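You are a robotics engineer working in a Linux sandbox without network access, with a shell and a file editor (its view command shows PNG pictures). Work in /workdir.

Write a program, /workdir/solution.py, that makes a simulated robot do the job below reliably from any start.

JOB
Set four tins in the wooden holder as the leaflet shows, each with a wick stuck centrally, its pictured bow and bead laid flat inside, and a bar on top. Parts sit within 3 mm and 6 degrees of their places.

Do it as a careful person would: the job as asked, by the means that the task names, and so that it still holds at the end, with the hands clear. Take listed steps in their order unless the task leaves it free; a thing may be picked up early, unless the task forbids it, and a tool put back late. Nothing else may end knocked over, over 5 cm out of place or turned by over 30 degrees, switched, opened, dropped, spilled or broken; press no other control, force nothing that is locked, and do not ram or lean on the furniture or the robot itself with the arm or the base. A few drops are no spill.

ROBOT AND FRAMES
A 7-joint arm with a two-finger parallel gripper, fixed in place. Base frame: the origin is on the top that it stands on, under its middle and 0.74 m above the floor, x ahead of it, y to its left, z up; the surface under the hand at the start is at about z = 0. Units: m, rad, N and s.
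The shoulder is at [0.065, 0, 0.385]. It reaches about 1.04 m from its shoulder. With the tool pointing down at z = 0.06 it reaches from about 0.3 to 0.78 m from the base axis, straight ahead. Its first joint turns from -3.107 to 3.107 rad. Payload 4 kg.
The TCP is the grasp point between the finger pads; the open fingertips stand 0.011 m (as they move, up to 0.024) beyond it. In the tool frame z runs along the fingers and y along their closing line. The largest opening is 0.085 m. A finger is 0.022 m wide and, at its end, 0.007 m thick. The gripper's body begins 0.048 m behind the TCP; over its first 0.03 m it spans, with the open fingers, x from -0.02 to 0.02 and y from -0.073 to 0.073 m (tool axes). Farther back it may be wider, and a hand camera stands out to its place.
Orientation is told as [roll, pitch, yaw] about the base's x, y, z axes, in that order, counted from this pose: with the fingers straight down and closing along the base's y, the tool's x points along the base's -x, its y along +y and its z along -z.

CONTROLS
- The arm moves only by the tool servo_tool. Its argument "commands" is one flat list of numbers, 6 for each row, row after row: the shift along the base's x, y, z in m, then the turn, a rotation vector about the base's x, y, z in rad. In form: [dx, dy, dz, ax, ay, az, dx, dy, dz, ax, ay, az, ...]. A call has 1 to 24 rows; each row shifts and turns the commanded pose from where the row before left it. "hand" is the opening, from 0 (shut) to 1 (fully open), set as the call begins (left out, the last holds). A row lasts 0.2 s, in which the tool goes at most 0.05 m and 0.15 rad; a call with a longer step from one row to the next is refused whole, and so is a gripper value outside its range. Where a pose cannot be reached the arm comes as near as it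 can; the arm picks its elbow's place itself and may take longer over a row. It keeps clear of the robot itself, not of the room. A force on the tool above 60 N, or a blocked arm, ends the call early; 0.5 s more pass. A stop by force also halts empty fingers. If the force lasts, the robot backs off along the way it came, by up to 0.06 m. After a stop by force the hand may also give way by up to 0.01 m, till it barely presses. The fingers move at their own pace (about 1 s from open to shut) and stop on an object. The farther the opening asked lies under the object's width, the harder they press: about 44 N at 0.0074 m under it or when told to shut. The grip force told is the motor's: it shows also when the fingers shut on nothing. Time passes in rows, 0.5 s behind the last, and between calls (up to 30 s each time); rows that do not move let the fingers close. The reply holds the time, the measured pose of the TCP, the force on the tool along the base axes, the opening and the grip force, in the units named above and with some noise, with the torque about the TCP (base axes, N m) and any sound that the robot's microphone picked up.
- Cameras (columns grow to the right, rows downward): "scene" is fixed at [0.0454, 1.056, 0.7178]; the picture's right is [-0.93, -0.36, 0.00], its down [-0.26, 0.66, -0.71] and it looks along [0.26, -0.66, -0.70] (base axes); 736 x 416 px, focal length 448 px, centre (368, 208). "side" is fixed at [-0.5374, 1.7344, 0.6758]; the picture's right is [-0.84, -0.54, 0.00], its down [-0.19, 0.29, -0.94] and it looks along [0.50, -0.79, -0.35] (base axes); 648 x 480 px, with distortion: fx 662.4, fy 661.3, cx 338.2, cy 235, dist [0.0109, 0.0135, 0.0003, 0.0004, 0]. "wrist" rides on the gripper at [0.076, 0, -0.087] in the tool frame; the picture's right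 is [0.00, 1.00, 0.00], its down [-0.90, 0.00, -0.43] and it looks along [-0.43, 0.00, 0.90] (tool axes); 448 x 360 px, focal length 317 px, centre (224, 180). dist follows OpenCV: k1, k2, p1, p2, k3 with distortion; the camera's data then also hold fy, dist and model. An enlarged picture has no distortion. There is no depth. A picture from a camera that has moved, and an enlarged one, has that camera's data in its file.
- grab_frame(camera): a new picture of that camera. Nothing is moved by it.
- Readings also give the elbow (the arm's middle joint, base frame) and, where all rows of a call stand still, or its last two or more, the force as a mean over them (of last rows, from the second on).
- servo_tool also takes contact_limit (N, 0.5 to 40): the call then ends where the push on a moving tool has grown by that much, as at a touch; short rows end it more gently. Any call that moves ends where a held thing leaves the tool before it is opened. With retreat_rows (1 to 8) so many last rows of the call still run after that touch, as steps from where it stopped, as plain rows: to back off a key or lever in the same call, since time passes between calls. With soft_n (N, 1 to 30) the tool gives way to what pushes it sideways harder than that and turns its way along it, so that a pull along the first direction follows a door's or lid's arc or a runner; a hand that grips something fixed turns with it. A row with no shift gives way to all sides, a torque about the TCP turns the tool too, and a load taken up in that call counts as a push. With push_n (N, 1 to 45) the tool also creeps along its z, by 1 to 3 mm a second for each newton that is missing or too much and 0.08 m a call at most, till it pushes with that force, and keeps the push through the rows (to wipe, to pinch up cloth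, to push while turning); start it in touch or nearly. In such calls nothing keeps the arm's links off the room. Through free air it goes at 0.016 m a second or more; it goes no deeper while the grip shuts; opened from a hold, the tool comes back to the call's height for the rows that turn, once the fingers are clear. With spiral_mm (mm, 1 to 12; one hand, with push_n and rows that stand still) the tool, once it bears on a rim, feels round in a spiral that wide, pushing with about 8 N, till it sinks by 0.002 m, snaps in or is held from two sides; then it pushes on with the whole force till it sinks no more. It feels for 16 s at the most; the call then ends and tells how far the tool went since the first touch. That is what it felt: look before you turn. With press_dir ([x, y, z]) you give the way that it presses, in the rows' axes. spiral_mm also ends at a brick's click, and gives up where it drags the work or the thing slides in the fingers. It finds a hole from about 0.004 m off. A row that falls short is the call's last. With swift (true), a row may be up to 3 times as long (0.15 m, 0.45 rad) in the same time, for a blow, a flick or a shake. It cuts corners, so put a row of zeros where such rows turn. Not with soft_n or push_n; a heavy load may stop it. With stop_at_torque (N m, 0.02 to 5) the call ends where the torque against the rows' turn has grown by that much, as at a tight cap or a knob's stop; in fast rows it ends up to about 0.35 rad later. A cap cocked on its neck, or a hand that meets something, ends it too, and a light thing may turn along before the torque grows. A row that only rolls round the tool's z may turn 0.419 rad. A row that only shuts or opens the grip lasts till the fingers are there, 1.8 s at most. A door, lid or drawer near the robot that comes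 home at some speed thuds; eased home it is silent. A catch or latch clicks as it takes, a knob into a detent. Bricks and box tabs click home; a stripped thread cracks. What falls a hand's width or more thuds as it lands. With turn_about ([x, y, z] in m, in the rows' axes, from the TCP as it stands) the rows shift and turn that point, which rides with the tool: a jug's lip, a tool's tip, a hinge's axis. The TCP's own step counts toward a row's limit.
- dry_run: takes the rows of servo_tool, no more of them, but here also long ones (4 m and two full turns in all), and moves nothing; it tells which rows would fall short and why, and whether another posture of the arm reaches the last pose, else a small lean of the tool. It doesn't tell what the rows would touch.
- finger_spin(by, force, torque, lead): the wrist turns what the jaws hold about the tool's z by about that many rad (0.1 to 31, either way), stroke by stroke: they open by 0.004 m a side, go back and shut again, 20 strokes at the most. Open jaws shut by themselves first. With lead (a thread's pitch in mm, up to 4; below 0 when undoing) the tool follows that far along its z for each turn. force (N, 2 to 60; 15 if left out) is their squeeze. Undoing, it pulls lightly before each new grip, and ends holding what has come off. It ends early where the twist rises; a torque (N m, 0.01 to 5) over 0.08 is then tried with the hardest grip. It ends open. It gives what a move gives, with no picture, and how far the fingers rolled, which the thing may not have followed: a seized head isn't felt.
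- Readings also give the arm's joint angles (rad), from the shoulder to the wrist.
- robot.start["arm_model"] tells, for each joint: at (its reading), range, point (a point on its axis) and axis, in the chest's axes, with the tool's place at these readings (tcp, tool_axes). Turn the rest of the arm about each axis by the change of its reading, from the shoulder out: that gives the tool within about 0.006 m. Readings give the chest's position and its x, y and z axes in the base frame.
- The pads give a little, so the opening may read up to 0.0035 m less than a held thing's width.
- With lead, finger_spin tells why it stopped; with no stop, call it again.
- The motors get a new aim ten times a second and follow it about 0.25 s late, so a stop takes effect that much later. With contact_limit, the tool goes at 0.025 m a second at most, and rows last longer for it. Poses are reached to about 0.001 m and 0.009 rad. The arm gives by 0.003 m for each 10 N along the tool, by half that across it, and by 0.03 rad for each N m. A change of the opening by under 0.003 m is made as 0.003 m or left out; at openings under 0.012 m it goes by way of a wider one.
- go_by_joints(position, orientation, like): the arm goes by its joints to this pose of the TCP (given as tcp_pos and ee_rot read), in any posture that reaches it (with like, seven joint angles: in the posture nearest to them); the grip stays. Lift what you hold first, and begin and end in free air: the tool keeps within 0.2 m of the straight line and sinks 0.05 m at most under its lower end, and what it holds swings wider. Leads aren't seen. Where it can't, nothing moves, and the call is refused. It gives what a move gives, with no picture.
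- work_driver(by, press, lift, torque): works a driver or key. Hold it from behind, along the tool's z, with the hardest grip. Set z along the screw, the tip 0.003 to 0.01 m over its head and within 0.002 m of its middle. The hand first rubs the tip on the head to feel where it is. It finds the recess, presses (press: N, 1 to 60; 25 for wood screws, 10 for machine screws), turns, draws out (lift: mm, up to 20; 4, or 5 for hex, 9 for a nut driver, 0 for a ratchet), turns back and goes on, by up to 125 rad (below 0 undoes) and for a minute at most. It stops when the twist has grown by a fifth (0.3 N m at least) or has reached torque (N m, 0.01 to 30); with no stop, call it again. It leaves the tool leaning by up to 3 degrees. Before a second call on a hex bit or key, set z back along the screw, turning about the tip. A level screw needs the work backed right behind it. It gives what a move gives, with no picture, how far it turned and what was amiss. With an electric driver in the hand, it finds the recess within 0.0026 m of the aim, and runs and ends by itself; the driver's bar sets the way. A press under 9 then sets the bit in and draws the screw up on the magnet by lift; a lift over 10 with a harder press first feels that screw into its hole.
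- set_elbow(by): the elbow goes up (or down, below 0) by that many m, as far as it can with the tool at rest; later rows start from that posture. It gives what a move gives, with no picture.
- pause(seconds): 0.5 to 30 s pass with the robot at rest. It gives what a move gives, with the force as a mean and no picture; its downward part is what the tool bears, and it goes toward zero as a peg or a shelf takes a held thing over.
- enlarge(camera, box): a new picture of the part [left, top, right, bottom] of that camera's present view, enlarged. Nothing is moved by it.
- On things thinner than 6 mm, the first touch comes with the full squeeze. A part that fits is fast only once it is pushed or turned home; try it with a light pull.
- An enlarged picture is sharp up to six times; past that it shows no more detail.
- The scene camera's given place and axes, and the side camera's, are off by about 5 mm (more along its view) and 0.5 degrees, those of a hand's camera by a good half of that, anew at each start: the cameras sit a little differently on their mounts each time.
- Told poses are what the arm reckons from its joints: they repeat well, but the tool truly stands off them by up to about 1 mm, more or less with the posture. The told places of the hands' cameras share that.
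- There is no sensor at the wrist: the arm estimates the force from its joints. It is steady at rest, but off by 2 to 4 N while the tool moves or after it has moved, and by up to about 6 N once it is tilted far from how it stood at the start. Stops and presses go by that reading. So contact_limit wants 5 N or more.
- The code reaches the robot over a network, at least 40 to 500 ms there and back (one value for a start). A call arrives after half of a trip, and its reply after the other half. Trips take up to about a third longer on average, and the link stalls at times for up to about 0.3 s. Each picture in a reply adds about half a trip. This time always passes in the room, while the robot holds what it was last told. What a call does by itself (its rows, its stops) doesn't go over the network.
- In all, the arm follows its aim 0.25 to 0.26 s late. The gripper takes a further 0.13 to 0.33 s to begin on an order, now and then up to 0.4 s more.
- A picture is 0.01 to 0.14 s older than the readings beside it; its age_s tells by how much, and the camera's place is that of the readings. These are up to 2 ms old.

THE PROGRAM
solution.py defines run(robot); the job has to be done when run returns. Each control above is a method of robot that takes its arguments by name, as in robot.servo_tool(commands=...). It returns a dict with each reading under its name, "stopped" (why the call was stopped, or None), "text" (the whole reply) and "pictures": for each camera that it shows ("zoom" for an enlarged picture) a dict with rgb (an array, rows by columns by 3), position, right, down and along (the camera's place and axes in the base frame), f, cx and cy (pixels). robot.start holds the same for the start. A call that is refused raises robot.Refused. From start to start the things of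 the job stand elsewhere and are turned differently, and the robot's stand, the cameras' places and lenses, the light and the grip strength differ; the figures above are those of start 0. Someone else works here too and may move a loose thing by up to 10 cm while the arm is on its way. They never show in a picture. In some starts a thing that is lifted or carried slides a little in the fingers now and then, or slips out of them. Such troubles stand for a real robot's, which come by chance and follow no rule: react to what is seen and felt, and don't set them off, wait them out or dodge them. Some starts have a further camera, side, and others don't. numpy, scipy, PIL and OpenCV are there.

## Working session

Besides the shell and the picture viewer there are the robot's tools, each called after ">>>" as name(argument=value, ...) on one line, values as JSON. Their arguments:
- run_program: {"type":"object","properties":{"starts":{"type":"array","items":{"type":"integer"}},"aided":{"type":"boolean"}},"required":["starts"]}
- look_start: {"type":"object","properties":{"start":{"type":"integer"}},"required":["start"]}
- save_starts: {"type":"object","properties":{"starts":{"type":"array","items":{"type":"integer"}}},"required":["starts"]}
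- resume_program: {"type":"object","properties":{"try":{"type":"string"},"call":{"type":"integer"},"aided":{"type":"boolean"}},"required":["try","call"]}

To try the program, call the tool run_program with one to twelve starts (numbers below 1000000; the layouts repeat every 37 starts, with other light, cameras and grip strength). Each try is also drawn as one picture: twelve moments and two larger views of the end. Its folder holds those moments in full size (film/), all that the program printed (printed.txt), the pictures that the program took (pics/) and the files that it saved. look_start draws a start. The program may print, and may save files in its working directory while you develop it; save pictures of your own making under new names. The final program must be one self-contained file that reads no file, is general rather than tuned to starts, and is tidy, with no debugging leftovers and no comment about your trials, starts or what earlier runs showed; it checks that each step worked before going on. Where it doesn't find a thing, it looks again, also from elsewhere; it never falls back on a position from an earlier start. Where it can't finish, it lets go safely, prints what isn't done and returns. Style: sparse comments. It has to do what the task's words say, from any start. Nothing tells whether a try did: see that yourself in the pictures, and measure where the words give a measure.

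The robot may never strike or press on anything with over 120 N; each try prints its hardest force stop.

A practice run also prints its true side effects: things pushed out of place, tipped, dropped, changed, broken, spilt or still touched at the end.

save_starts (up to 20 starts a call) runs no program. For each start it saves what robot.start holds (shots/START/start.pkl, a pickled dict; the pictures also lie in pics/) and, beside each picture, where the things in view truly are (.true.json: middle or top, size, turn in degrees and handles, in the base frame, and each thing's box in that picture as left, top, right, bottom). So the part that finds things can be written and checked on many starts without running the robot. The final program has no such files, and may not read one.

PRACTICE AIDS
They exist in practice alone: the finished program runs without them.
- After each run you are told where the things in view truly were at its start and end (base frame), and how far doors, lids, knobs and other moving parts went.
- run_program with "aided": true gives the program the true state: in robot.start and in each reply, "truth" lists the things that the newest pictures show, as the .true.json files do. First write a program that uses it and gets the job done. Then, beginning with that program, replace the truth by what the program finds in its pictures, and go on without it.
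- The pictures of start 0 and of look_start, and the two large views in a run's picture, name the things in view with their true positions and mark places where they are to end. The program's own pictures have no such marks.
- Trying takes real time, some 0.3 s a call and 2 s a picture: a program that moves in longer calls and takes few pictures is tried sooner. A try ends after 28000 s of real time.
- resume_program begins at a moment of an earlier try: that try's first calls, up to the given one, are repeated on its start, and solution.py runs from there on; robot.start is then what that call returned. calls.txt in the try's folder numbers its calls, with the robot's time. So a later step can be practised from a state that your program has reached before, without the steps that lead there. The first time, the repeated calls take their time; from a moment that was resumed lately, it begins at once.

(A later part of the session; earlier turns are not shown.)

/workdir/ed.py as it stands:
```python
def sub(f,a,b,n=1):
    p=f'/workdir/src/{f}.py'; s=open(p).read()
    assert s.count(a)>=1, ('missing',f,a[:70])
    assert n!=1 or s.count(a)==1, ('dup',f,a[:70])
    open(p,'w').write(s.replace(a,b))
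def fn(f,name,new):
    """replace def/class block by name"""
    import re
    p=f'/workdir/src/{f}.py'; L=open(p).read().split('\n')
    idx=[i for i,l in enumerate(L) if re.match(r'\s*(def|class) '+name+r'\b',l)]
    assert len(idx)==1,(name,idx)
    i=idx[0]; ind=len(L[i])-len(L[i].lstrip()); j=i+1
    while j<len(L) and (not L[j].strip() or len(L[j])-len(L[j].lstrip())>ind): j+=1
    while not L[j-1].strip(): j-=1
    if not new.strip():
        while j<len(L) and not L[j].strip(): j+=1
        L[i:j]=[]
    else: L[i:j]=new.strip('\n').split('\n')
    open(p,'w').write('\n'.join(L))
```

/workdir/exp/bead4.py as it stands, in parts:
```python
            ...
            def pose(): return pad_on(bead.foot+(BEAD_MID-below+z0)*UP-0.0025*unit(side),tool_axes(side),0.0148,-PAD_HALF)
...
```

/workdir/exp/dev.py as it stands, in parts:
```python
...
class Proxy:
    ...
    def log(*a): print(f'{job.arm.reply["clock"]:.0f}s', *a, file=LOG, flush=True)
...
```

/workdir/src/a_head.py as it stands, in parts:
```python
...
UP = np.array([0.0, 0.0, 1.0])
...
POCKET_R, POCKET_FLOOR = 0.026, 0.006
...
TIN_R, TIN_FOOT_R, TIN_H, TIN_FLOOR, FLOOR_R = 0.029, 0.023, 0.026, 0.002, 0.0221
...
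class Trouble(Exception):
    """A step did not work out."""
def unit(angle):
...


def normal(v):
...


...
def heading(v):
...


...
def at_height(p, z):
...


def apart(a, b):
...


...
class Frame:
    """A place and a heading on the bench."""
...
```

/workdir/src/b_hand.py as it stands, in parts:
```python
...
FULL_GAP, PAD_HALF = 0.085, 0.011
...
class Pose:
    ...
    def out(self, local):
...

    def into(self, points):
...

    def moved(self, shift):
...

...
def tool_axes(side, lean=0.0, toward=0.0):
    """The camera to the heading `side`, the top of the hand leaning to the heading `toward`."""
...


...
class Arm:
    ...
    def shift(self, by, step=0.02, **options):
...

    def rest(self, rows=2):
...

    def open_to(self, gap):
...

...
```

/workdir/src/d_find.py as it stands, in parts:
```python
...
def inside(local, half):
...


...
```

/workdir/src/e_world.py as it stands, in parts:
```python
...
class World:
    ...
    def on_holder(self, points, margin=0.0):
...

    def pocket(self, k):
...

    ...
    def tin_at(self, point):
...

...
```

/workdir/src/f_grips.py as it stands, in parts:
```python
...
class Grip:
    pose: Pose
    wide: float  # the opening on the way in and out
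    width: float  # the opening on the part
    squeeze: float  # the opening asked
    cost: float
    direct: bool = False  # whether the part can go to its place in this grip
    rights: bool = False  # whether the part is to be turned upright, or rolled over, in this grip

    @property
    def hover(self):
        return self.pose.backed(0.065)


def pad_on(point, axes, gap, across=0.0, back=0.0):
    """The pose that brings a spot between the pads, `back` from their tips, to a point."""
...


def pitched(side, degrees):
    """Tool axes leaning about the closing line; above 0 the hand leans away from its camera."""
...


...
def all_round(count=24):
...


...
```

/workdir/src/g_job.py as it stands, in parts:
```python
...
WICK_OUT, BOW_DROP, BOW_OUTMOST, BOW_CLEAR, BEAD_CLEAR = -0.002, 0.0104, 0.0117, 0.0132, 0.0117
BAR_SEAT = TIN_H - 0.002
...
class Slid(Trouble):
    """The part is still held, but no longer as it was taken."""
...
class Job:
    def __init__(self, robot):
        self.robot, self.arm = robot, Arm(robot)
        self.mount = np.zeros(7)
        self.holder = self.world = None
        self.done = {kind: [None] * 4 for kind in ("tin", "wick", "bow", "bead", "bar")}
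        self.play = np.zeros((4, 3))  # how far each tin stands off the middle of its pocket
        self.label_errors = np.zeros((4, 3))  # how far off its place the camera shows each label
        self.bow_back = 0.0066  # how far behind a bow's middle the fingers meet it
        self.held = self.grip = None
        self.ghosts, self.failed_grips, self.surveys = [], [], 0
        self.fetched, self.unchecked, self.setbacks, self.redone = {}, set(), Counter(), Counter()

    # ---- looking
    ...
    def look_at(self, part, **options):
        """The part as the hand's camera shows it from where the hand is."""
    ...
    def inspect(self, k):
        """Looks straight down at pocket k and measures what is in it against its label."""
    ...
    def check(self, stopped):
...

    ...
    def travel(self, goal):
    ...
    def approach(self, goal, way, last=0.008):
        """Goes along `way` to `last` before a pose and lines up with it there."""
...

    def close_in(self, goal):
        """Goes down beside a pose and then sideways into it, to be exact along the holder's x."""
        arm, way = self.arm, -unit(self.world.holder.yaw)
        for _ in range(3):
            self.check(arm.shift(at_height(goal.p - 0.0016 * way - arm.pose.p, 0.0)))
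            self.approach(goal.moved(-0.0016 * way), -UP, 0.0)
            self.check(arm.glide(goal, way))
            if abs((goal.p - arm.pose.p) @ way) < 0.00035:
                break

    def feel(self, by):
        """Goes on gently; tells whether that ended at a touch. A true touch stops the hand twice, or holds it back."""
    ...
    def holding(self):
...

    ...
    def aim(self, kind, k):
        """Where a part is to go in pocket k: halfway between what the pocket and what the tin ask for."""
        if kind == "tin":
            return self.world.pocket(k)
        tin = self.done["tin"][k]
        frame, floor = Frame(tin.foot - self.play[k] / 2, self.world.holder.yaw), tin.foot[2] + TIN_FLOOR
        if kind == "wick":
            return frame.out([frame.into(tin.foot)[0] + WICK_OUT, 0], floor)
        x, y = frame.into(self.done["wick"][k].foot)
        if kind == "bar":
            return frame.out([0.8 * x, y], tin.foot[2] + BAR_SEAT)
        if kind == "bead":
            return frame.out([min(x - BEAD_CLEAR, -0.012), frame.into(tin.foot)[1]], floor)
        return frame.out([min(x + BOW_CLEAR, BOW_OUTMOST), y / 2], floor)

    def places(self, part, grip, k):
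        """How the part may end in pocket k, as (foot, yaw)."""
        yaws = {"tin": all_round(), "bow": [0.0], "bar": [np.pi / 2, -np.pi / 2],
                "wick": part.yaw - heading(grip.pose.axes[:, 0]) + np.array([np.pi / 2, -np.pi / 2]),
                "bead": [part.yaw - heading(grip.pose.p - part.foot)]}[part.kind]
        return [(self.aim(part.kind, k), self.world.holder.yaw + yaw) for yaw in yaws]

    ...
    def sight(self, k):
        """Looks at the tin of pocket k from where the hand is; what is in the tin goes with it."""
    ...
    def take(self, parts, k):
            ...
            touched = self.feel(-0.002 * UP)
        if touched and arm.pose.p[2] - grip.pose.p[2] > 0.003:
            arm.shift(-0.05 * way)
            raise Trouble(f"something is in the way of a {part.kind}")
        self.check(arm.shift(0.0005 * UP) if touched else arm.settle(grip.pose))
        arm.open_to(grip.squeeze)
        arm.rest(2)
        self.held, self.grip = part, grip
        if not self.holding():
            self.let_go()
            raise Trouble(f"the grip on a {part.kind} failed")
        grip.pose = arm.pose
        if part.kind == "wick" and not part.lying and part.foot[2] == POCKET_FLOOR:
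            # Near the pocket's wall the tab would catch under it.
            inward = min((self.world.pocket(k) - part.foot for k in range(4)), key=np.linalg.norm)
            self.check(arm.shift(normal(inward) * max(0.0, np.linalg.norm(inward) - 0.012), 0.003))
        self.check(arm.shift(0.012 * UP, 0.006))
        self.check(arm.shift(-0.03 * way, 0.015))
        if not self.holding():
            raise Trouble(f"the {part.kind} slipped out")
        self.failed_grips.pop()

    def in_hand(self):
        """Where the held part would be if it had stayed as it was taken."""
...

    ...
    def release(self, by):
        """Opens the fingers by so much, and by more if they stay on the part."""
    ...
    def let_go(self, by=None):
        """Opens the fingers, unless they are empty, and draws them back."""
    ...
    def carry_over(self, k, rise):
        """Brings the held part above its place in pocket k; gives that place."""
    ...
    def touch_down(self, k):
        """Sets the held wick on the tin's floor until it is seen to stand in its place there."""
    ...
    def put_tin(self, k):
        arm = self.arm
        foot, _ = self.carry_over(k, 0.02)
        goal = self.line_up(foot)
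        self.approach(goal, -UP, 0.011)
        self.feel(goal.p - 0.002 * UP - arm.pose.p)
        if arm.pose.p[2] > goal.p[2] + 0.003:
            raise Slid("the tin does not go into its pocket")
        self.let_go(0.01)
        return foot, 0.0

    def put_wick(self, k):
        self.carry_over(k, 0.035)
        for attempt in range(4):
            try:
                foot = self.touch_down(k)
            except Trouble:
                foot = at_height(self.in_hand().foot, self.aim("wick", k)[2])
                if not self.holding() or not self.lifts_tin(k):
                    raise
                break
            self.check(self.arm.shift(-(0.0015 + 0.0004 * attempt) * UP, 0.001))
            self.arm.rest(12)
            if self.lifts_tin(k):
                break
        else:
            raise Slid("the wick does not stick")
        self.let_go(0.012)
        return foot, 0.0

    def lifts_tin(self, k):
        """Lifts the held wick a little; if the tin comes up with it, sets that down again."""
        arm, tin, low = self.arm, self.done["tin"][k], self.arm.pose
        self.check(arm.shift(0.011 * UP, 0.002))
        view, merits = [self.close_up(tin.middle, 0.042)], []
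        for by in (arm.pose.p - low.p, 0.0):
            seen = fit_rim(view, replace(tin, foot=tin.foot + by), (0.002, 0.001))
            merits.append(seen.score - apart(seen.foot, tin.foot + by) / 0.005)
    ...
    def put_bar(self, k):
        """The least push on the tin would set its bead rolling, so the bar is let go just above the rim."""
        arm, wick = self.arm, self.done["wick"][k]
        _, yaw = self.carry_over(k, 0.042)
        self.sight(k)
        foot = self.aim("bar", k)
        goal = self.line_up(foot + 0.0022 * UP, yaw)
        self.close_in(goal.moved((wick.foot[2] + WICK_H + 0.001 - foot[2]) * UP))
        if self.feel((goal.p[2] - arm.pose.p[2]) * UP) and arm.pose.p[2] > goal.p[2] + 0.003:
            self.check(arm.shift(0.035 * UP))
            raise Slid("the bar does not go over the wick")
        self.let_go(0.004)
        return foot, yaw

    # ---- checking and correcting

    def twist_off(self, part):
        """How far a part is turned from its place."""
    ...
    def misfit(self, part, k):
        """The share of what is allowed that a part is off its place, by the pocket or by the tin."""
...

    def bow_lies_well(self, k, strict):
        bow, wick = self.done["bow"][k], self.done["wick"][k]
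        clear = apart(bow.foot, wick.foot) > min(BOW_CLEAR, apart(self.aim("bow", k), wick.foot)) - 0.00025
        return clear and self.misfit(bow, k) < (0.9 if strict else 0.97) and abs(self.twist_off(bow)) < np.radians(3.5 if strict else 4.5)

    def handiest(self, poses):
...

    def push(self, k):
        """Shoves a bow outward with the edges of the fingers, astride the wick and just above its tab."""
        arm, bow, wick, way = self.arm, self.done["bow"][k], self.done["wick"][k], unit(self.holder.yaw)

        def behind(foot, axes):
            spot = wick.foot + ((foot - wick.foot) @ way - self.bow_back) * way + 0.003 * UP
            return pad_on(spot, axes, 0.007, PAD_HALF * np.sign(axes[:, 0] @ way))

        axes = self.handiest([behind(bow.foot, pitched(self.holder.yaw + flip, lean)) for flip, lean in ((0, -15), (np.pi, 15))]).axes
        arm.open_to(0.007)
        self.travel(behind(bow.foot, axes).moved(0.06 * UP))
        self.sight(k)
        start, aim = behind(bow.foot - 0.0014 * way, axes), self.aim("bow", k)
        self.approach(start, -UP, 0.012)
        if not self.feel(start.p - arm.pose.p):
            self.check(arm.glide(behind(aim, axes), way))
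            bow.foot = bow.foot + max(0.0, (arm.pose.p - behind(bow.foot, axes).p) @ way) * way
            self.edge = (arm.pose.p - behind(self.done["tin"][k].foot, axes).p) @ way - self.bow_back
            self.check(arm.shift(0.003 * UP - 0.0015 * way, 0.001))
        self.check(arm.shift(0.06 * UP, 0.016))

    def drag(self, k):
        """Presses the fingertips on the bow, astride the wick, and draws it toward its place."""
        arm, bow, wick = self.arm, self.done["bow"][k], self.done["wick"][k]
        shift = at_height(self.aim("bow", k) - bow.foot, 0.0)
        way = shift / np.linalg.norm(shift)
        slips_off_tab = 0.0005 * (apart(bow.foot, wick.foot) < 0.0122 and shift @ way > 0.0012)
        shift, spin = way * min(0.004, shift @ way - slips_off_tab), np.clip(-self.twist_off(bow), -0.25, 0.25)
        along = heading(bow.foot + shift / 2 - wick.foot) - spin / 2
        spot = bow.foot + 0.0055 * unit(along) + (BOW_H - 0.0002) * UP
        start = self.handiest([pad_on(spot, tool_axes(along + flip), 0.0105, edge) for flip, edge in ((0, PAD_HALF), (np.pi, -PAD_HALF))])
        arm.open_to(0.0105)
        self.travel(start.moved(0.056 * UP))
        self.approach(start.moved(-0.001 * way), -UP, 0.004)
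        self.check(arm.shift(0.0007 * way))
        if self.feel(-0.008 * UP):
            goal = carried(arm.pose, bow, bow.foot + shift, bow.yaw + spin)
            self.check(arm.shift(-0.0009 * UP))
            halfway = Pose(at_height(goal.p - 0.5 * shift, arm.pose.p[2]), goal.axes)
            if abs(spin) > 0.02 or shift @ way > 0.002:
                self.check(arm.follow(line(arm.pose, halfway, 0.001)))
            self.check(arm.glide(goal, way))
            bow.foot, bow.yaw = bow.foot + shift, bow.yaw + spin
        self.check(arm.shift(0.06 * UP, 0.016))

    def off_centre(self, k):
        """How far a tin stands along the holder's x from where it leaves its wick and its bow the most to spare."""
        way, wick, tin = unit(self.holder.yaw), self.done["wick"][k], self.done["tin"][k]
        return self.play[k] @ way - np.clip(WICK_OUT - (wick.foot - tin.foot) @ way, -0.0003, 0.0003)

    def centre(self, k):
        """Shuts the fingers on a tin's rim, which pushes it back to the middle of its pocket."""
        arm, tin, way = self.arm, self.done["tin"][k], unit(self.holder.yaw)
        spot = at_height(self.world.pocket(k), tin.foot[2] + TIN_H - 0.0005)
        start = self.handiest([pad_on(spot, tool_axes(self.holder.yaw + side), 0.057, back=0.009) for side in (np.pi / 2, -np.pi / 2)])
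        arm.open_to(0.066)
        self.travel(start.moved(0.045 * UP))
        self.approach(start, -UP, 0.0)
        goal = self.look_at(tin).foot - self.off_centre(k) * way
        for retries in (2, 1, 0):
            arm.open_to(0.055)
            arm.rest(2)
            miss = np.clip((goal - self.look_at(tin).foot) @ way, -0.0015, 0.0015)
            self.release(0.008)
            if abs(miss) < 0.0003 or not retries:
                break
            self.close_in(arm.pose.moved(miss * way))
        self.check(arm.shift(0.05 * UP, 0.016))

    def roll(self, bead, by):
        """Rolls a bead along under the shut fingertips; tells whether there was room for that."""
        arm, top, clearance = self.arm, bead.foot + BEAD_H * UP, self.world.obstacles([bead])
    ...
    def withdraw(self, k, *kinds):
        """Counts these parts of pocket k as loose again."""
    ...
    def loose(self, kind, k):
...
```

```bash
cd /workdir && cp -r src src_bak_094 && python - <<'E'
from ed import *
sub('g_job','self.bow_back = 0.0066  #','self.bow_back = 0.0073  #')
sub('g_job','''        self.fetched, self.unchecked, self.setbacks, self.redone = {}, set(), Counter(), Counter()
''','''        self.fetched, self.setbacks, self.redone = {}, Counter(), Counter()
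        self.unchecked, self.jolted = set(), set()  # pockets to look into; pockets whose wick may have come loose
''')
fn('g_job','close_in','''
    def close_in(self, goal, way=None):
        """Goes down beside a pose and then sideways into it, to be exact along that way or the holder's x."""
        arm, way = self.arm, -unit(self.holder.yaw) if way is None else way
        for _ in range(5):
            self.check(arm.shift(at_height(goal.p - 0.0016 * way - arm.pose.p, 0.0)))
            self.approach(goal.moved(-0.0016 * way), -UP, 0.0)
            self.check(arm.shift(at_height(goal.p - arm.pose.p, 0.0)))
            if abs((goal.p - arm.pose.p) @ way) < 0.0003 and apart(goal.p, arm.pose.p) < 0.0007:
                break
''')
fn('g_job','put_wick','''
    def put_wick(self, k):
        self.carry_over(k, 0.035)
        for depth in (0.005, 0.008, 0.008):
            try:
                foot = self.touch_down(k)
            except Trouble:
                foot = at_height(self.in_hand().foot, self.aim("wick", k)[2])
                if not self.holding() or not self.lifts_tin(k):
                    raise
                break
            if self.sticks(k, depth):
                break
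        else:
            raise Slid("the wick does not stick")
        self.let_go(0.012)
        self.jolted.discard(k)
        return foot, 0.0

    def sticks(self, k, depth):
        """Presses the held wick on the tin's floor, and tries whether it holds."""
        self.check(self.arm.shift(-depth * UP, 0.001))
        self.arm.rest(12)
        self.check(self.arm.shift((depth - 0.0015) * UP, 0.002))
        return self.lifts_tin(k)
''')
fn('g_job','bow_lies_well','')
fn('g_job','push','''
    def push(self, k):
        """Shoves a bow outward with the edges of the fingers, astride the wick and just above its tab."""
        arm, bow, wick, way = self.arm, self.done["bow"][k], self.done["wick"][k], unit(self.holder.yaw)

        def behind(foot, axes):
            spot = wick.foot + ((foot - wick.foot) @ way - self.bow_back) * way + 0.003 * UP
            return pad_on(spot, axes, 0.007, PAD_HALF * np.sign(axes[:, 0] @ way))

        axes = self.handiest([behind(bow.foot, pitched(self.holder.yaw + flip, lean)) for flip, lean in ((0, -15), (np.pi, 15))]).axes
        arm.open_to(0.007)
        self.travel(behind(bow.foot, axes).moved(0.06 * UP))
        tin = self.sight(k)
        aim, start = self.aim("bow", k), behind(bow.foot - 0.0014 * way, axes)
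        was, reached, goal = (bow.foot - tin.foot) @ way, -np.inf, behind(aim, axes).p
        self.approach(start, -UP, 0.012)
        self.feel(start.p - arm.pose.p)
        for _ in range(6 if arm.pose.p[2] < start.p[2] + 0.001 else 0):
            # The joints stick and jump, so each shove is aimed a little short.
            self.check(arm.shift(((goal - arm.pose.p) @ way - 0.0003) * way))
            reached = max(reached, (arm.pose.p - goal) @ way)
            self.check(arm.shift(-0.0016 * way))
            if reached > -0.0002:
                break
        self.check(arm.shift(0.06 * UP, 0.012))
        expected = max(was, (aim - tin.foot) @ way + reached)
        bow.foot = bow.foot + (expected - was) * way
        self.inspect(k)
        if expected > was:
            lies = (bow.foot - tin.foot) @ way
            self.bow_back += np.clip((0.5 if lies > was + 0.0003 else 1.0) * (lies - expected), -0.0005, 0.0005)
''')
sub('g_job','''            bow.foot, bow.yaw = bow.foot + shift, bow.yaw + spin
        self.check(arm.shift(0.06 * UP, 0.016))
''','''            bow.foot, bow.yaw = bow.foot + shift, bow.yaw + spin
        self.check(arm.shift(0.06 * UP, 0.016))
        self.jolted.add(k)
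        self.inspect(k)

    def press_again(self, k):
        """Takes a wick where it stands and makes sure that it sticks."""
        arm, wick = self.arm, self.done["wick"][k]
        start = self.handiest([pad_on(wick.foot + 0.042 * UP, tool_axes(self.holder.yaw + side), 0.0023, back=0.01) for side in (0, np.pi)])
        start = Frame(wick.foot, self.holder.yaw), start
''')
E
grep -n "def wick_grips" -A6 src/f_grips.py; cat dbgplan.py; cat vv.py; ls runs | tail -30
```

```text
76:def wick_grips(wick, world):
77-    if not wick.lying:
78-        for side, lean in itertools.product(all_round(), (0, 10, -10, 20, -20, 30, -30)):
79-            pose = pad_on(wick.foot + 0.042 * wick.axis, pitched(side, lean), 0.0023, back=0.01)
80-            yield Grip(pose, 0.018, 0.0023, 0.0, abs(lean) / 30, direct=lean == 0 and not wick.leaning)
81-        return
82-    for flip in (0, 1):
from st import *
def options(job,part,n=8):
    w=job.world; cl=w.obstacles([part]); R=[]
    for g in GRIPS[part.kind](part,w):
        if within_reach(g.pose) and within_reach(g.hover):
            room=min(cl(g.pose.backed(b),g.wide) for b in (0,0.02,0.04,0.065))
            R.append((g.cost+strain(g.pose)+2*(not g.direct)+risk(room),g.cost,room*1000,*np.degrees(g.pose.tilt)[:2],g.pose.twist,g.wide,np.linalg.norm(g.pose.wrist)))
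    R.sort(); print(len(R)); print(np.array(R[:n]))
    return R
from lib import *
from tools import *
def views(run):
    V,mount,o,yaw=pickle.load(open(run+'/views.pkl','rb'))
    return Lazy(V,mount),Frame(o,yaw)
class Lazy:
    def __init__(s,V,m): s.V,s.m=V,m
    def __len__(s): return len(s.V)
    def __getitem__(s,k): return mk(s.V[k],s.m)
def mk(v,mount):
    rgb,told,f,c,gap=v
    return View(dict(rgb=rgb,position=told[0],right=told[1][0],down=told[1][1],along=told[1][2],f=f,cx=c[0]+.5,cy=c[1]+.5),gap).mounted(mount)
def survey(run,n=1):
    V,mount,o,yaw=pickle.load(open(f'{run}/survey{n}.pkl','rb'))
    return [mk(v,mount) for v in V],Frame(o,yaw)
def bgr(v,mask=False):
    im=v.rgb.clip(0,255).astype(np.uint8)[:,:,::-1].copy()
    if mask:
        cs,_=cv2.findContours(np.uint8(v.free<.5),cv2.RETR_LIST,cv2.CHAIN_APPROX_NONE); cv2.drawContours(im,cs,-1,(0,0,255),1)
    return im
def dots(im,v,pts,col=(0,255,0)):
    for p in v.project(pts): cv2.circle(im,tuple(int(round(x*8)) for x in p),8,col,-1,cv2.LINE_AA,3)
    return im
import re
np.set_printoptions(suppress=True,precision=2,linewidth=200)
def looks(run):
    V,h=views(run); L={}
    for l in open(run+'/log.txt'):
        m=re.search(r'look #(\d+) (\w+) \[(.*?)\] yaw (\S+)(?: ax \[(.*?)\])?',l)
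        if m:
            x=np.array(m[3].split(),float)/1000
            L[int(m[1])]=Part(m[2],h.out(x[:2],x[2]),h.yaw+np.radians(float(m[4])),np.array(m[5].split(),float) if m[5] else UP)
    return V,h,L
def show(run,ks,cols=3,scale=1.0,marks=True):
    V,h,L=looks(run); ims=[]
    for k in ks:
        im=bgr(V[k],marks)
        if k in L and marks: dots(im,V[k],body_points(L[k]))
        cv2.putText(im,str(k),(3,14),0,.5,(0,255,255)); ims.append(im)
    montage(ims,cols,scale=scale)
def crop(v,p,half,out=330):
    c=v.project(p); r=half*v.scale(p); s=out/2/r
    M=np.array([[s,0,out/2-s*c[0]],[0,s,out/2-s*c[1]]])
    im=cv2.warpAffine(bgr(v),M,(out,out),flags=cv2.INTER_CUBIC)
    def mark(P,col=(0,255,0)):
        for q in v.project(P)*s+M[:,2]: cv2.circle(im,tuple(int(x) for x in q),1,col,-1)
        return im
    return im,mark
077_start14
077_start15
077_start16
077_start17
078_start16
079_start17
080_start17
081_start17
082_start13
082_start14
082_start16
082_start17
082_start18
082_start19
083_start14
084_start16
085_start19
086_start18
087_start18
088_start1
088_start14
088_start16
088_start19
088_start2
088_start4
089_start1
090_start1
091_start2
092_start2
093_start2
```

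```bash
cd /workdir && ls runs/088_start19/*.pkl | grep -v state; grep -n '!!' runs/088_start19/log.txt | head; cat st.py; cat lib.py | head -30; python - <<'E'
import re,glob,numpy as np
D=[]
for f in sorted(glob.glob('runs/0[78][0278]_start*/log.txt')):
    last={}
    for l in open(f):
        m=re.search(r'INSPECT #\d+ (\d) \| tin \[(.*?)\].*?\| wick \[(.*?)\] \S+ m\S+ s(\S+)',l)
        if m:
            k=int(m[1]); r=np.array(m[3].split(),float)-np.array(m[2].split(),float)
            if k in last and 'bar' not in l: D.append((np.linalg.norm(r-last[k]),float(m[4]),'bead' in l,f[5:16]))
            last[k]=r
d=np.array([x[:3] for x in D],float)
for b in (0,1):
    e=d[d[:,2]==b]; print(b,len(e),np.percentile(e[:,0],[50,90,95,98]).round(2),(e[:,0]>0.7).sum(),(e[:,1]<0.8).sum())
print([(round(x[0],1),x[1],x[2],x[3]) for x in D if x[0]>0.6 or x[1]<0.8])
E
```

```text
runs/088_start19/survey1.pkl
runs/088_start19/survey10.pkl
runs/088_start19/survey11.pkl
runs/088_start19/survey12.pkl
runs/088_start19/survey13.pkl
runs/088_start19/survey2.pkl
runs/088_start19/survey3.pkl
runs/088_start19/survey4.pkl
runs/088_start19/survey5.pkl
runs/088_start19/survey6.pkl
runs/088_start19/survey7.pkl
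runs/088_start19/survey8.pkl
runs/088_start19/survey9.pkl
runs/088_start19/views.pkl
191:!! bow 2: the bow has stayed in the fingers
308:!! bead 2: the arm was stopped: stopped in row 6: the held thing left the tool; the commanded pose is now the measured one
486:!! bead 4: the arm was stopped: stopped in row 20: the held thing left the tool; the commanded pose is now the measured one
726:!! bow 4: the wick is not in its place
746:!! wick 4: a bow is not where it was
758:!! wick 4: a bow is not where it was
864:!! bar 4: the grip on a bar failed
880:!! bar 4: the arm was stopped: stopped in row 9: the held thing left the tool; the commanded pose is now the measured one
887:!! bar 4: the grip on a bar failed
894:!! bar 4: the grip on a bar failed
from vv import *
class UP_(pickle.Unpickler):
    def persistent_load(self,name): return globals()[name]
def state(f):
    job=Job.__new__(Job); job.__dict__.update(UP_(open(f,'rb')).load()); job.held=None; job.failed_grips=[]; return job
import glob
exec(compile(''.join(open(f).read() for f in sorted(glob.glob('/workdir/src/[a-y]_*.py'))),'solution','exec'))
import pickle
def load(s,run='*'):
    f=sorted(glob.glob(f'/workdir/runs/{run}_start{s}/data.pkl'))[-1]
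    D,o,yaw=pickle.load(open(f,'rb'))
    D=[(t,stitch([[dict(p,rgb=p['rgb'][y:y+360,x:x+448]) for x in (0,448)] for y in (0,360)]) if p['rgb'].shape[0]>360 else p,P,A,g) for t,p,P,A,g in D]
    V=[(tag,View(p,g).mounted(np.zeros(7))) for tag,p,P,A,g in D]
    S=[v for t,v in V if t=='survey']; C=[v for t,v in V if t=='cal']
    h,sc=find_holder(C[0],o,0.03,0.001,yaw+np.radians(np.arange(-5,5.1,1)))
    return S,C,h
def loadcal(s,run='*'):
    S,C,h=load(s,run); e,h=calibrate(S+C,h)
    for v in S+C: v.mounted(e)
    return S,C,h
0 792 [0.11 0.51 0.73 0.95] 45 126
1 206 [0.12 0.47 0.67 1.01] 9 30
[(np.float64(0.8), 1.0, False, '070_start10'), (np.float64(0.9), 1.0, False, '070_start2/'), (np.float64(1.6), 0.8, False, '070_start2/'), (np.float64(0.8), 0.76, False, '070_start2/'), (np.float64(0.9), 1.0, False, '070_start2/'), (np.float64(1.0), 0.89, True, '070_start2/'), (np.float64(0.3), 0.78, False, '070_start2/'), (np.float64(0.9), 0.74, False, '070_start2/'), (np.float64(0.8), 0.8, False, '070_start2/'), (np.float64(0.8), 0.73, False, '070_start2/'), (np.float64(0.9), 0.79, False, '070_start2/'), (np.float64(1.0), 0.78, False, '070_start2/'), (np.float64(0.0), 0.74, False, '070_start2/'), (np.float64(1.4), 0.88, False, '070_start2/'), (np.float64(0.8), 0.78, True, '070_start2/'), (np.float64(1.2), 0.81, True, '070_start2/'), (np.float64(1.0), 0.88, False, '070_start2/'), (np.float64(1.2), 0.91, False, '070_start2/'), (np.float64(0.5), 0.77, False, '070_start2/'), (np.float64(0.4), 0.79, True, '070_start2/'), (np.float64(0.0), 0.76, False, '070_start2/'), (np.float64(0.0), 0.79, False, '070_start2/'), (np.float64(0.3), 0.78, True, '070_start2/'), (np.float64(0.1), 0.78, False, '070_start2/'), (np.float64(0.9), 1.0, False, '070_start8/'), (np.float64(0.7), 1.0, False, '077_start13'),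 (np.float64(0.7), 0.99, False, '077_start13'), (np.float64(0.8), 1.0, False, '077_start13'), (np.float64(0.6), 1.0, False, '077_start14'), (np.float64(1.8), 1.0, False, '077_start14'), (np.float64(0.7), 1.0, False, '077_start14'), (np.float64(0.7), 1.0, False, '077_start14'), (np.float64(0.8), 1.0, False, '077_start15'), (np.float64(0.8), 0.98, False, '077_start15'), (np.float64(0.9), 0.76, False, '077_start15'), (np.float64(0.2), 0.77, False, '077_start15'), (np.float64(0.9), 0.81, False, '077_start15'), (np.float64(0.8), 1.0, False, '077_start15'), (np.float64(0.8), 0.76, True, '077_start15'), (np.float64(0.9), 0.8, False, '077_start15'), (np.float64(0.2), 0.77, False, '077_start15'), (np.float64(1.0), 0.88, False, '077_start15'), (np.float64(0.7), 0.78, False, '077_start15'), (np.float64(0.1), 0.75, False, '077_start15'), (np.float64(1.1), 0.84, True, '077_start15'), (np.float64(0.6), 1.0, False, '077_start15'), (np.float64(0.7), 1.0, False, '077_start16'), (np.float64(0.5), 0.51, False, '077_start16'), (np.float64(0.4), 0.72, False, '077_start16'), (np.float64(0.7), 1.0, False, '077_start16'), (np.float64(0.6), 0.59, True, '077_start16'), (np.float64(0.5), 0.75, False, '077_start16'), (np.float64(0.3), 0.64, False, '077_start16'), (np.float64(0.4), 0.77, False, '077_start16'), (np.float64(0.3), 0.78, False, '077_start16'), (np.float64(0.4), 0.71, False, '077_start16'), (np.float64(0.4), 0.65, True, '077_start16'), (np.float64(0.1), 0.66, False, '077_start16'), (np.float64(0.5), 0.66, False, '077_start16'), (np.float64(0.4), 0.62, False, '077_start16'), (np.float64(0.4), 0.6, False, '077_start16'), (np.float64(0.2), 0.54, True, '077_start16'), (np.float64(0.3), 0.65, False, '077_start16'), (np.float64(0.6), 0.65, False, '077_start16'), (np.float64(0.2), 0.52, False,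 '077_start16'), (np.float64(0.8), 0.74, False, '077_start16'), (np.float64(0.3), 0.63, True, '077_start16'), (np.float64(0.2), 0.65, False, '077_start16'), (np.float64(0.9), 0.74, False, '077_start16'), (np.float64(0.7), 0.71, True, '077_start16'), (np.float64(0.4), 0.63, False, '077_start16'), (np.float64(0.6), 0.59, True, '077_start16'), (np.float64(1.6), 0.73, False, '077_start16'), (np.float64(1.8), 0.62, False, '077_start16'), (np.float64(0.3), 0.61, False, '077_start16'), (np.float64(0.3), 0.63, False, '077_start16'), (np.float64(0.1), 0.62, False, '077_start16'), (np.float64(0.4), 0.62, True, '077_start16'), (np.float64(0.3), 0.61, False, '077_start16'), (np.float64(0.6), 0.62, True, '077_start16'), (np.float64(0.5), 0.64, False, '077_start16'), (np.float64(0.2), 0.6, False, '077_start16'), (np.float64(0.1), 0.62, False, '077_start16'), (np.float64(0.1), 0.6, False, '077_start16'), (np.float64(0.2), 0.65, False, '077_start16'), (np.float64(0.1), 0.67, True, '077_start16'), (np.float64(0.4), 0.64, False, '077_start16'), (np.float64(0.2), 0.63, False, '077_start16'), (np.float64(0.4), 0.61, False, '077_start16'), (np.float64(0.1), 0.67, False, '077_start16'), (np.float64(0.2), 0.59, False, '077_start16'), (np.float64(0.2), 0.63, False, '077_start16'), (np.float64(0.1), 0.62, True, '077_start16'), (np.float64(0.0), 0.61, False, '077_start16'), (np.float64(0.2), 0.66, False, '077_start16'), (np.float64(0.3), 0.66, False, '077_start16'), (np.float64(0.1), 0.65, True, '077_start16'), (np.float64(0.8), 0.74, True, '077_start16'), (np.float64(1.2), 0.63, True, '077_start16'), (np.float64(0.5), 0.65, False, '077_start16'), (np.float64(0.2), 0.78, False, '077_start16'), (np.float64(0.2), 0.65, False, '077_start16'), (np.float64(0.1), 0.69, False, '077_start16'), (np.float64(0.3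), 0.76, False, '077_start16'), (np.float64(0.2), 0.65, False, '077_start16'), (np.float64(0.1), 0.63, False, '077_start16'), (np.float64(0.2), 0.73, True, '077_start16'), (np.float64(0.2), 0.63, False, '077_start16'), (np.float64(0.4), 0.63, False, '077_start16'), (np.float64(0.3), 0.62, False, '077_start16'), (np.float64(0.1), 0.73, False, '077_start16'), (np.float64(0.1), 0.66, False, '077_start16'), (np.float64(0.3), 0.66, False, '077_start16'), (np.float64(0.6), 0.6, True, '077_start16'), (np.float64(0.3), 0.75, True, '077_start16'), (np.float64(1.4), 0.92, False, '077_start17'), (np.float64(1.4), 0.82, True, '077_start17'), (np.float64(0.6), 1.0, False, '077_start17'), (np.float64(1.5), 0.86, False, '077_start17'), (np.float64(1.3), 0.93, False, '077_start17'), (np.float64(0.7), 1.0, False, '077_start17'), (np.float64(0.9), 1.0, True, '077_start17'), (np.float64(0.8), 0.95, False, '088_start14'), (np.float64(0.7), 0.71, False, '088_start14'), (np.float64(0.1), 0.74, False, '088_start14'), (np.float64(0.1), 0.72, False, '088_start14'), (np.float64(0.3), 0.65, True, '088_start14'), (np.float64(0.1), 0.75, False, '088_start14'), (np.float64(0.9), 0.94, False, '088_start14'), (np.float64(0.5), 0.76, False, '088_start14'), (np.float64(0.1), 0.74, True, '088_start14'), (np.float64(0.2), 0.79, True, '088_start14'), (np.float64(0.0), 0.78, True, '088_start14'), (np.float64(2.0), 1.0, False, '088_start16'), (np.float64(0.7), 1.0, False, '088_start16'), (np.float64(0.6), 1.0, False, '088_start16'), (np.float64(0.7), 1.0, True, '088_start16'), (np.float64(1.0), 1.0, False, '088_start16'), (np.float64(0.6), 0.65, False, '088_start19'), (np.float64(0.8), 0.55, False, '088_start19'), (np.float64(0.1), 0.66, False, '088_start19'), (np.float64(0.3), 0.77, False, '088_start19'), (np.float64(0.2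), 0.69, False, '088_start19'), (np.float64(0.4), 0.76, True, '088_start19'), (np.float64(0.5), 0.7, False, '088_start19'), (np.float64(0.2), 0.68, False, '088_start19'), (np.float64(0.0), 0.62, False, '088_start19'), (np.float64(0.0), 0.7, False, '088_start19'), (np.float64(0.1), 0.7, False, '088_start19'), (np.float64(0.7), 0.7, False, '088_start19'), (np.float64(0.9), 0.68, False, '088_start19'), (np.float64(0.1), 0.68, False, '088_start19'), (np.float64(0.0), 0.69, False, '088_start19'), (np.float64(0.2), 0.64, True, '088_start19'), (np.float64(0.1), 0.72, False, '088_start19'), (np.float64(0.1), 0.69, False, '088_start19'), (np.float64(0.1), 0.74, False, '088_start19'), (np.float64(0.1), 0.62, False, '088_start19'), (np.float64(0.1), 0.61, False, '088_start19'), (np.float64(0.0), 0.68, False, '088_start19'), (np.float64(0.1), 0.69, False, '088_start19'), (np.float64(0.4), 0.72, False, '088_start19'), (np.float64(0.3), 0.74, False, '088_start19'), (np.float64(0.4), 0.65, False, '088_start19'), (np.float64(0.4), 0.68, True, '088_start19'), (np.float64(0.8), 0.68, False, '088_start19'), (np.float64(0.7), 0.67, False, '088_start19'), (np.float64(0.5), 0.71, False, '088_start19'), (np.float64(0.1), 0.7, False, '088_start19'), (np.float64(0.5), 0.68, False, '088_start19'), (np.float64(0.6), 0.76, False, '088_start19'), (np.float64(0.4), 0.69, False, '088_start19'), (np.float64(0.1), 0.67, False, '088_start19'), (np.float64(0.1), 0.66, False, '088_start19'), (np.float64(0.2), 0.66, False, '088_start19'), (np.float64(0.1), 0.71, True, '088_start19'), (np.float64(0.2), 0.7, False, '088_start19'), (np.float64(0.1), 0.67, False, '088_start19'), (np.float64(0.1), 0.71, False, '088_start19'), (np.float64(0.1), 0.7, False, '088_start19'), (np.float64(0.1), 0.65, False, '088_start19'),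 (np.float64(0.1), 0.67, False, '088_start19'), (np.float64(0.5), 0.69, False, '088_start19'), (np.float64(0.5), 0.66, False, '088_start19'), (np.float64(0.6), 0.63, False, '088_start19'), (np.float64(0.4), 0.74, False, '088_start19'), (np.float64(0.3), 0.67, True, '088_start19'), (np.float64(0.6), 0.7, False, '088_start19'), (np.float64(0.3), 0.67, False, '088_start19'), (np.float64(0.2), 0.68, False, '088_start19'), (np.float64(0.3), 0.66, False, '088_start19'), (np.float64(0.2), 0.7, False, '088_start19'), (np.float64(0.6), 0.69, False, '088_start19'), (np.float64(0.4), 0.69, False, '088_start19'), (np.float64(0.4), 0.7, False, '088_start19'), (np.float64(0.2), 0.72, False, '088_start19'), (np.float64(0.3), 0.7, False, '088_start19'), (np.float64(0.5), 0.69, True, '088_start19'), (np.float64(1.5), 1.0, False, '088_start19')]
```

```bash
cd /workdir && python - <<'E'
from ed import *
fn('g_job','press_again','''
    def press_again(self, k):
        """Takes a wick where it stands and makes sure that it sticks; if it does not, it counts as loose."""
        arm, wick, stuck = self.arm, self.done["wick"][k], False

        def on_stem(axes):
            return pad_on(wick.foot + 0.042 * UP, axes, 0.0023, back=0.01)

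        axes = self.handiest([on_stem(tool_axes(self.holder.yaw + side)) for side in (0, np.pi)]).axes
        arm.open_to(0.018)
        self.travel(on_stem(axes).moved(0.04 * UP))
        self.sight(k)
        self.close_in(on_stem(axes), axes[:, 1])
        try:
            arm.open_to(0.0)
            arm.rest(2)
            for depth in (0.006, 0.008):
                stuck = stuck or self.sticks(k, depth)
                if not stuck:
                    self.check(arm.shift(on_stem(axes).p - arm.pose.p, 0.002))
        finally:
            self.release(0.012)
            arm.shift(0.05 * UP, 0.012)
        self.jolted.discard(k)
        if not stuck:
            self.withdraw(k, "wick")
        self.inspect(k)
''')
fn('g_job','off_centre','''
    def off_centre(self, k):
        """How far a tin stands from where it leaves its wick and its bow the most to spare."""
        way, wick, tin = unit(self.holder.yaw), self.done["wick"][k], self.done["tin"][k]
        return self.play[k] - np.clip(WICK_OUT - (wick.foot - tin.foot) @ way, -0.0003, 0.0003) * way
''')
fn('g_job','centre','''
    def centre(self, k):
        """Shuts the fingers on a tin's rim, which pushes it back to the middle of its pocket."""
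        arm, tin, off = self.arm, self.done["tin"][k], self.off_centre(k)
        spot, way = at_height(self.world.pocket(k), tin.foot[2] + TIN_H - 0.0005), normal(at_height(off, 0.0))
        start = self.handiest([pad_on(spot, tool_axes(heading(way) + side), 0.057, back=0.009) for side in (np.pi / 2, -np.pi / 2)])
        arm.open_to(0.066)
        self.travel(start.moved(0.045 * UP))
        self.approach(start, -UP, 0.0)
        goal = self.look_at(tin).foot - off
        for retries in (2, 1, 0):
            arm.open_to(0.055)
            arm.rest(2)
            miss = np.clip((goal - self.look_at(tin).foot) @ way, -0.0015, 0.0015)
            self.release(0.008)
            if abs(miss) < 0.0003 or not retries:
                break
            self.close_in(arm.pose.moved(miss * way), way)
        self.check(arm.shift(0.05 * UP, 0.016))
        self.inspect(k)
''')
fn('g_job','confirm','''
    def remedy(self, k, attempt):
        """The correction that an open tin and its bow need next, or None."""
        bow, frame = self.done["bow"][k], Frame(np.zeros(3), self.holder.yaw)
        if not inside(frame.into(self.off_centre(k)), np.array([0.0006, 0.0008]) + 0.00005 * attempt):
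            return self.centre
        if not bow:
            return None
        (x, y), twist = frame.into(bow.foot - self.aim("bow", k)), np.degrees(abs(self.twist_off(bow)))
        on_tab = x < -0.00025
        if x > -0.003 and abs(y) < 0.0018 and twist < 15 and (on_tab or (x < 0.0002 and twist > 3.5)):
            return self.push
        return self.drag if on_tab or twist > 4.8 or self.misfit(bow, k) > 0.95 else None

    def confirm(self, k):
        """Measures what is in pocket k. A tin or a bow is moved into its place; what else is amiss is done anew."""
        self.inspect(k)
        tin, wick, bow, bead, bar = (parts[k] for parts in self.done.values())
        if bead or bar:
            limits = ((wick, 1.0), (bow, 1.0), (bead, 0.97), (bar, 0.95))
            if any(part and self.misfit(part, k) > most + 0.03 * self.redone[k] for part, most in limits):
                self.redone[k] += 1
                self.withdraw(k, "bar" if bar else "bead")
            elif k in self.jolted and not bar:
                self.press_again(k)
                self.confirm(k)
            return
        for attempt in range(12):
            if not self.done["wick"][k]:
                return
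            x, y = Frame(tin.foot, self.holder.yaw).into(wick.foot)
            if (x > -0.0013 or np.hypot(x, y) > 0.0028) and self.redone[k] < 3:
                self.redone[k] += 1
                self.withdraw(k, "wick")
                return
            remedy = (attempt < 10 and self.remedy(k, attempt)) or (k in self.jolted and self.press_again)
            if not remedy:
                break
            remedy(k)
        if bow and self.misfit(bow, k) > 1.05:
            self.withdraw(k, "bow")
''')
# grasp / lift
sub('g_job','''        if not self.holding():
            self.let_go()
            raise Trouble(f"the grip on a {part.kind} failed")
        grip.pose = arm.pose
        if part.kind == "wick" and not part.lying and part.foot[2] == POCKET_FLOOR:
            # Near the pocket's wall the tab would catch under it.
            inward = min((self.world.pocket(k) - part.foot for k in range(4)), key=np.linalg.norm)
            self.check(arm.shift(normal(inward) * max(0.0, np.linalg.norm(inward) - 0.012), 0.003))
        self.check(arm.shift(0.012 * UP, 0.006))
        self.check(arm.shift(-0.03 * way, 0.015))
        if not self.holding():
            raise Trouble(f"the {part.kind} slipped out")
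        self.failed_grips.pop()
''','''        if abs(arm.gap - grip.width) < grip.doubt:
            grip.width = arm.gap
        if not self.holding():
            self.let_go()
            raise Trouble(f"the grip on a {part.kind} failed")
        grip.pose = arm.pose
        self.lift(part)
        self.failed_grips.pop()

    def lift(self, part):
        arm, world = self.arm, self.world
        if part.kind == "wick" and not part.lying and world.tin_at(part.foot):
            # Its glue holds the tin's weight, but gives way to a shove.
            for by in (0.0005 * UP, -0.0045 * unit(self.holder.yaw), 0.0035 * unit(self.holder.yaw)):
                self.check(arm.shift(by, 0.002))
        elif part.kind == "wick" and not part.lying and part.foot[2] == POCKET_FLOOR:
            # Near the pocket's wall the tab would catch under it.
            inward = min((world.pocket(k) - part.foot for k in range(4)), key=np.linalg.norm)
            self.check(arm.shift(normal(inward) * max(0.0, np.linalg.norm(inward) - 0.012), 0.003))
        self.check(arm.shift(0.012 * UP, 0.006))
        self.check(arm.shift(0.03 * (UP if world.on_holder(part.middle) else -arm.pose.axes[:, 2]), 0.015))
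        if not self.holding():
            raise Trouble(f"the {part.kind} slipped out")
''')
sub('f_grips','''    rights: bool = False  # whether the part is to be turned upright, or rolled over, in this grip
''','''    rights: bool = False  # whether the part is to be turned upright, or rolled over, in this grip
    doubt: float = 0.0  # how far the width may be off
''')
sub('g_job','return frame.out([0.8 * x, y], tin.foot[2] + BAR_SEAT)','return frame.out([max(0.7 * x, x + 0.0004, -0.0015), y], tin.foot[2] + BAR_SEAT)')
sub('g_job','''            raise Slid("the bar does not go over the wick")
        self.let_go(0.004)
''','''            raise Slid("the bar does not go over the wick")
        if apart(goal.p, arm.pose.p) > 0.0005:
            self.check(arm.shift(0.7 * at_height(goal.p - arm.pose.p, 0.0)))
        self.let_go(0.004)
''')
sub('g_job','''        self.let_go(0.01)
        return foot, 0.0
''','''        self.let_go(0.01)
        return foot, self.holder.yaw
''')
sub('g_job','''yaws = {"tin": all_round(), "bow"''','''yaws = {"tin": [0.0] if self.done["wick"][k] else all_round(), "bow"''')
E
python - <<'E'
from st import *
import glob
print(sorted(glob.glob('runs/088_start14/state_bar*'))[:8])
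E
grep -n '!!\|PLAN.*bar' runs/088_start14/log.txt | head -24 | cut -c1-170
```

```text
['runs/088_start14/state_bar0_1395.pkl', 'runs/088_start14/state_bar0_1423.pkl', 'runs/088_start14/state_bar0_1443.pkl', 'runs/088_start14/state_bar0_1550.pkl', 'runs/088_start14/state_bar0_1568.pkl', 'runs/088_start14/state_bar1_1596.pkl', 'runs/088_start14/state_bar1_1614.pkl', 'runs/088_start14/state_bar2_1643.pkl']
253:!! bow 1: the bow has stayed in the fingers
457:1768s PLAN 0 bar [145.75  15.33   0.  ] yaw 107.2 sc 0.93 cost 0.0 direct True rights False lean [ 0. -0.  0.] twist 0.86 w 0.026
467:1805s PLAN None bar [-46.97  44.37  30.  ] yaw 89.9 sc 0.98 cost 0.0 direct True rights False lean [ 0. -0.  0.] twist 0.23 w 0.026
475:1832s PLAN 0 bar [-180.   40.    0.] yaw 90.0 sc 0.91 cost 0.0 direct True rights False lean [ 0. -0.  0.] twist -0.01 w 0.026
478:!! bar 1: the grip on a bar failed
485:1920s PLAN 0 bar [130.26 187.05   0.  ] yaw 175.9 sc 0.97 cost 0.83 direct False rights False lean [10. -1.  0.] twist 0.37 w 0.085
491:1946s PLAN 0 bar [-200. -120.    0.] yaw 180.0 sc 1.00 cost 0.0 direct True rights False lean [ 0. -0.  0.] twist 1.51 w 0.026
500:1984s PLAN 1 bar [106.86 263.04   0.  ] yaw 144.0 sc 0.97 cost 1.17 direct False rights False lean [ 16. -12.   0.] twist -0.31 w 0.085
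506:2013s PLAN 1 bar [-200. -120.    0.] yaw -60.0 sc 1.00 cost 0.0 direct True rights False lean [ 0. -0.  0.] twist 0.46 w 0.026
515:!! bar 3: there is no way to take a bar
520:!! bar 3: there is no way to take a bar
525:!! bar 3: there is no way to take a bar
530:!! bar 3: there is no way to take a bar
535:!! bar 3: there is no way to take a bar
540:!! bar 3: there is no way to take a bar
545:!! bar 3: there is no way to take a bar
550:!! bar 3: there is no way to take a bar
555:!! bar 3: there is no way to take a bar
556:!! Stopping: bar 3 could not be put in
557:!! Not done: bow 1, bar 3, bar 4
558:!! real 1347
```

```bash
cd /workdir && python - <<'E'
from ed import *
sub('g_job','max(0.7 * x, x + 0.0004, -0.0015)','max(0.7 * x, -0.0015)')
E
cat cl tr; ./cl 088 14 245 262 150; ./cl 088 19 184 193 150; grep -c "stayed in the fingers" runs/0[78]*/log.txt | grep -v ':0'; sed -n 473,484p runs/088_start14/log.txt | cut -c1-170
```

```text
#!/bin/bash
# cl RUN START FROM TO [width]
F='s/ 0.0 m/ m/g; s/ s[01]\.[0-9]*//g; s/INSPECT/I/; s/: the arm was stopped: stopped//; s/; the commanded.*//; s/ direct True rights False//; s/ rights False//; s/ q \[.*//; s/ lean \[ *-*0\. *-*0\. *-*0\.\]//'
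awk -v a=$3 -v b=$4 '/^[0-9]+s/{t=$1+0} t>=a && t<=b' runs/$1_start$2/log.txt | grep -vE "^[0-9]+s +(${SKIP:-glide|feel|look #|STOP|took})" | tr -s ' ' | sed "$F" | cut -c1-${5:-200}
#!/bin/bash
cat runs/$1_start$2/trace.txt | tr -s ' ' | sed 's/servo //; s/\[ /[/g; s/\. / /g; s/\.\]/]/g; s/ \]/]/g' | awk -v m=${5:-0} "\$1>=$3 && \$1<=$4 && (\$3>=m || \$3!~/^[0-9]/)" | cut -c1-190
runs/088_start14/log.txt:1
runs/088_start19/log.txt:1
1827s   parked
1832s INSPECT #227 0 | tin [-0.52  0.47] 0.0 m0.23 s1.00 t0 | wick [-1.54  0.53] 0.0 m0.54 s0.79 t2 | bow [11.45  1.16] 1.9 m1.00 s0.94 t0 | bead [-13.69   0.89] 0.0 m0.4
1832s PLAN 0 bar [-180.   40.    0.] yaw 90.0 sc 0.91 cost 0.0 direct True rights False lean [ 0. -0.  0.] twist -0.01 w 0.026
1837s   look #228 bar [-179.64   39.32    0.  ] yaw 90.1 sc 1.00 d [ 0.36 -0.68] 0.1 
1840s   feel [  0.18   0.12 -13.61] False z 28.8 F [-0.2 -0.2  0.5]
!! bar 1: the grip on a bar failed
1903s STOCK 873 
    bar [106.86 263.04   0.  ] yaw 144.0 sc 0.97 
    bar [-220.21    3.15    0.  ] yaw 90.8 sc 0.97 
    bar [130.26 187.05   0.  ] yaw 175.9 sc 0.97 
    bar [211.11 289.3    0.  ] yaw 156.3 sc 0.91
1920s INSPECT #231 0 | tin [-0.41  0.47] 0.0 m0.21 s1.00 t0 | wick [-1.41  0.54] 0.0 m0.50 s0.78 t2 | bow [11.55  1.14] 1.9 m1.00 s0.94 t0 | bead [-13.56   0.88] 0.0 m0.4
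```

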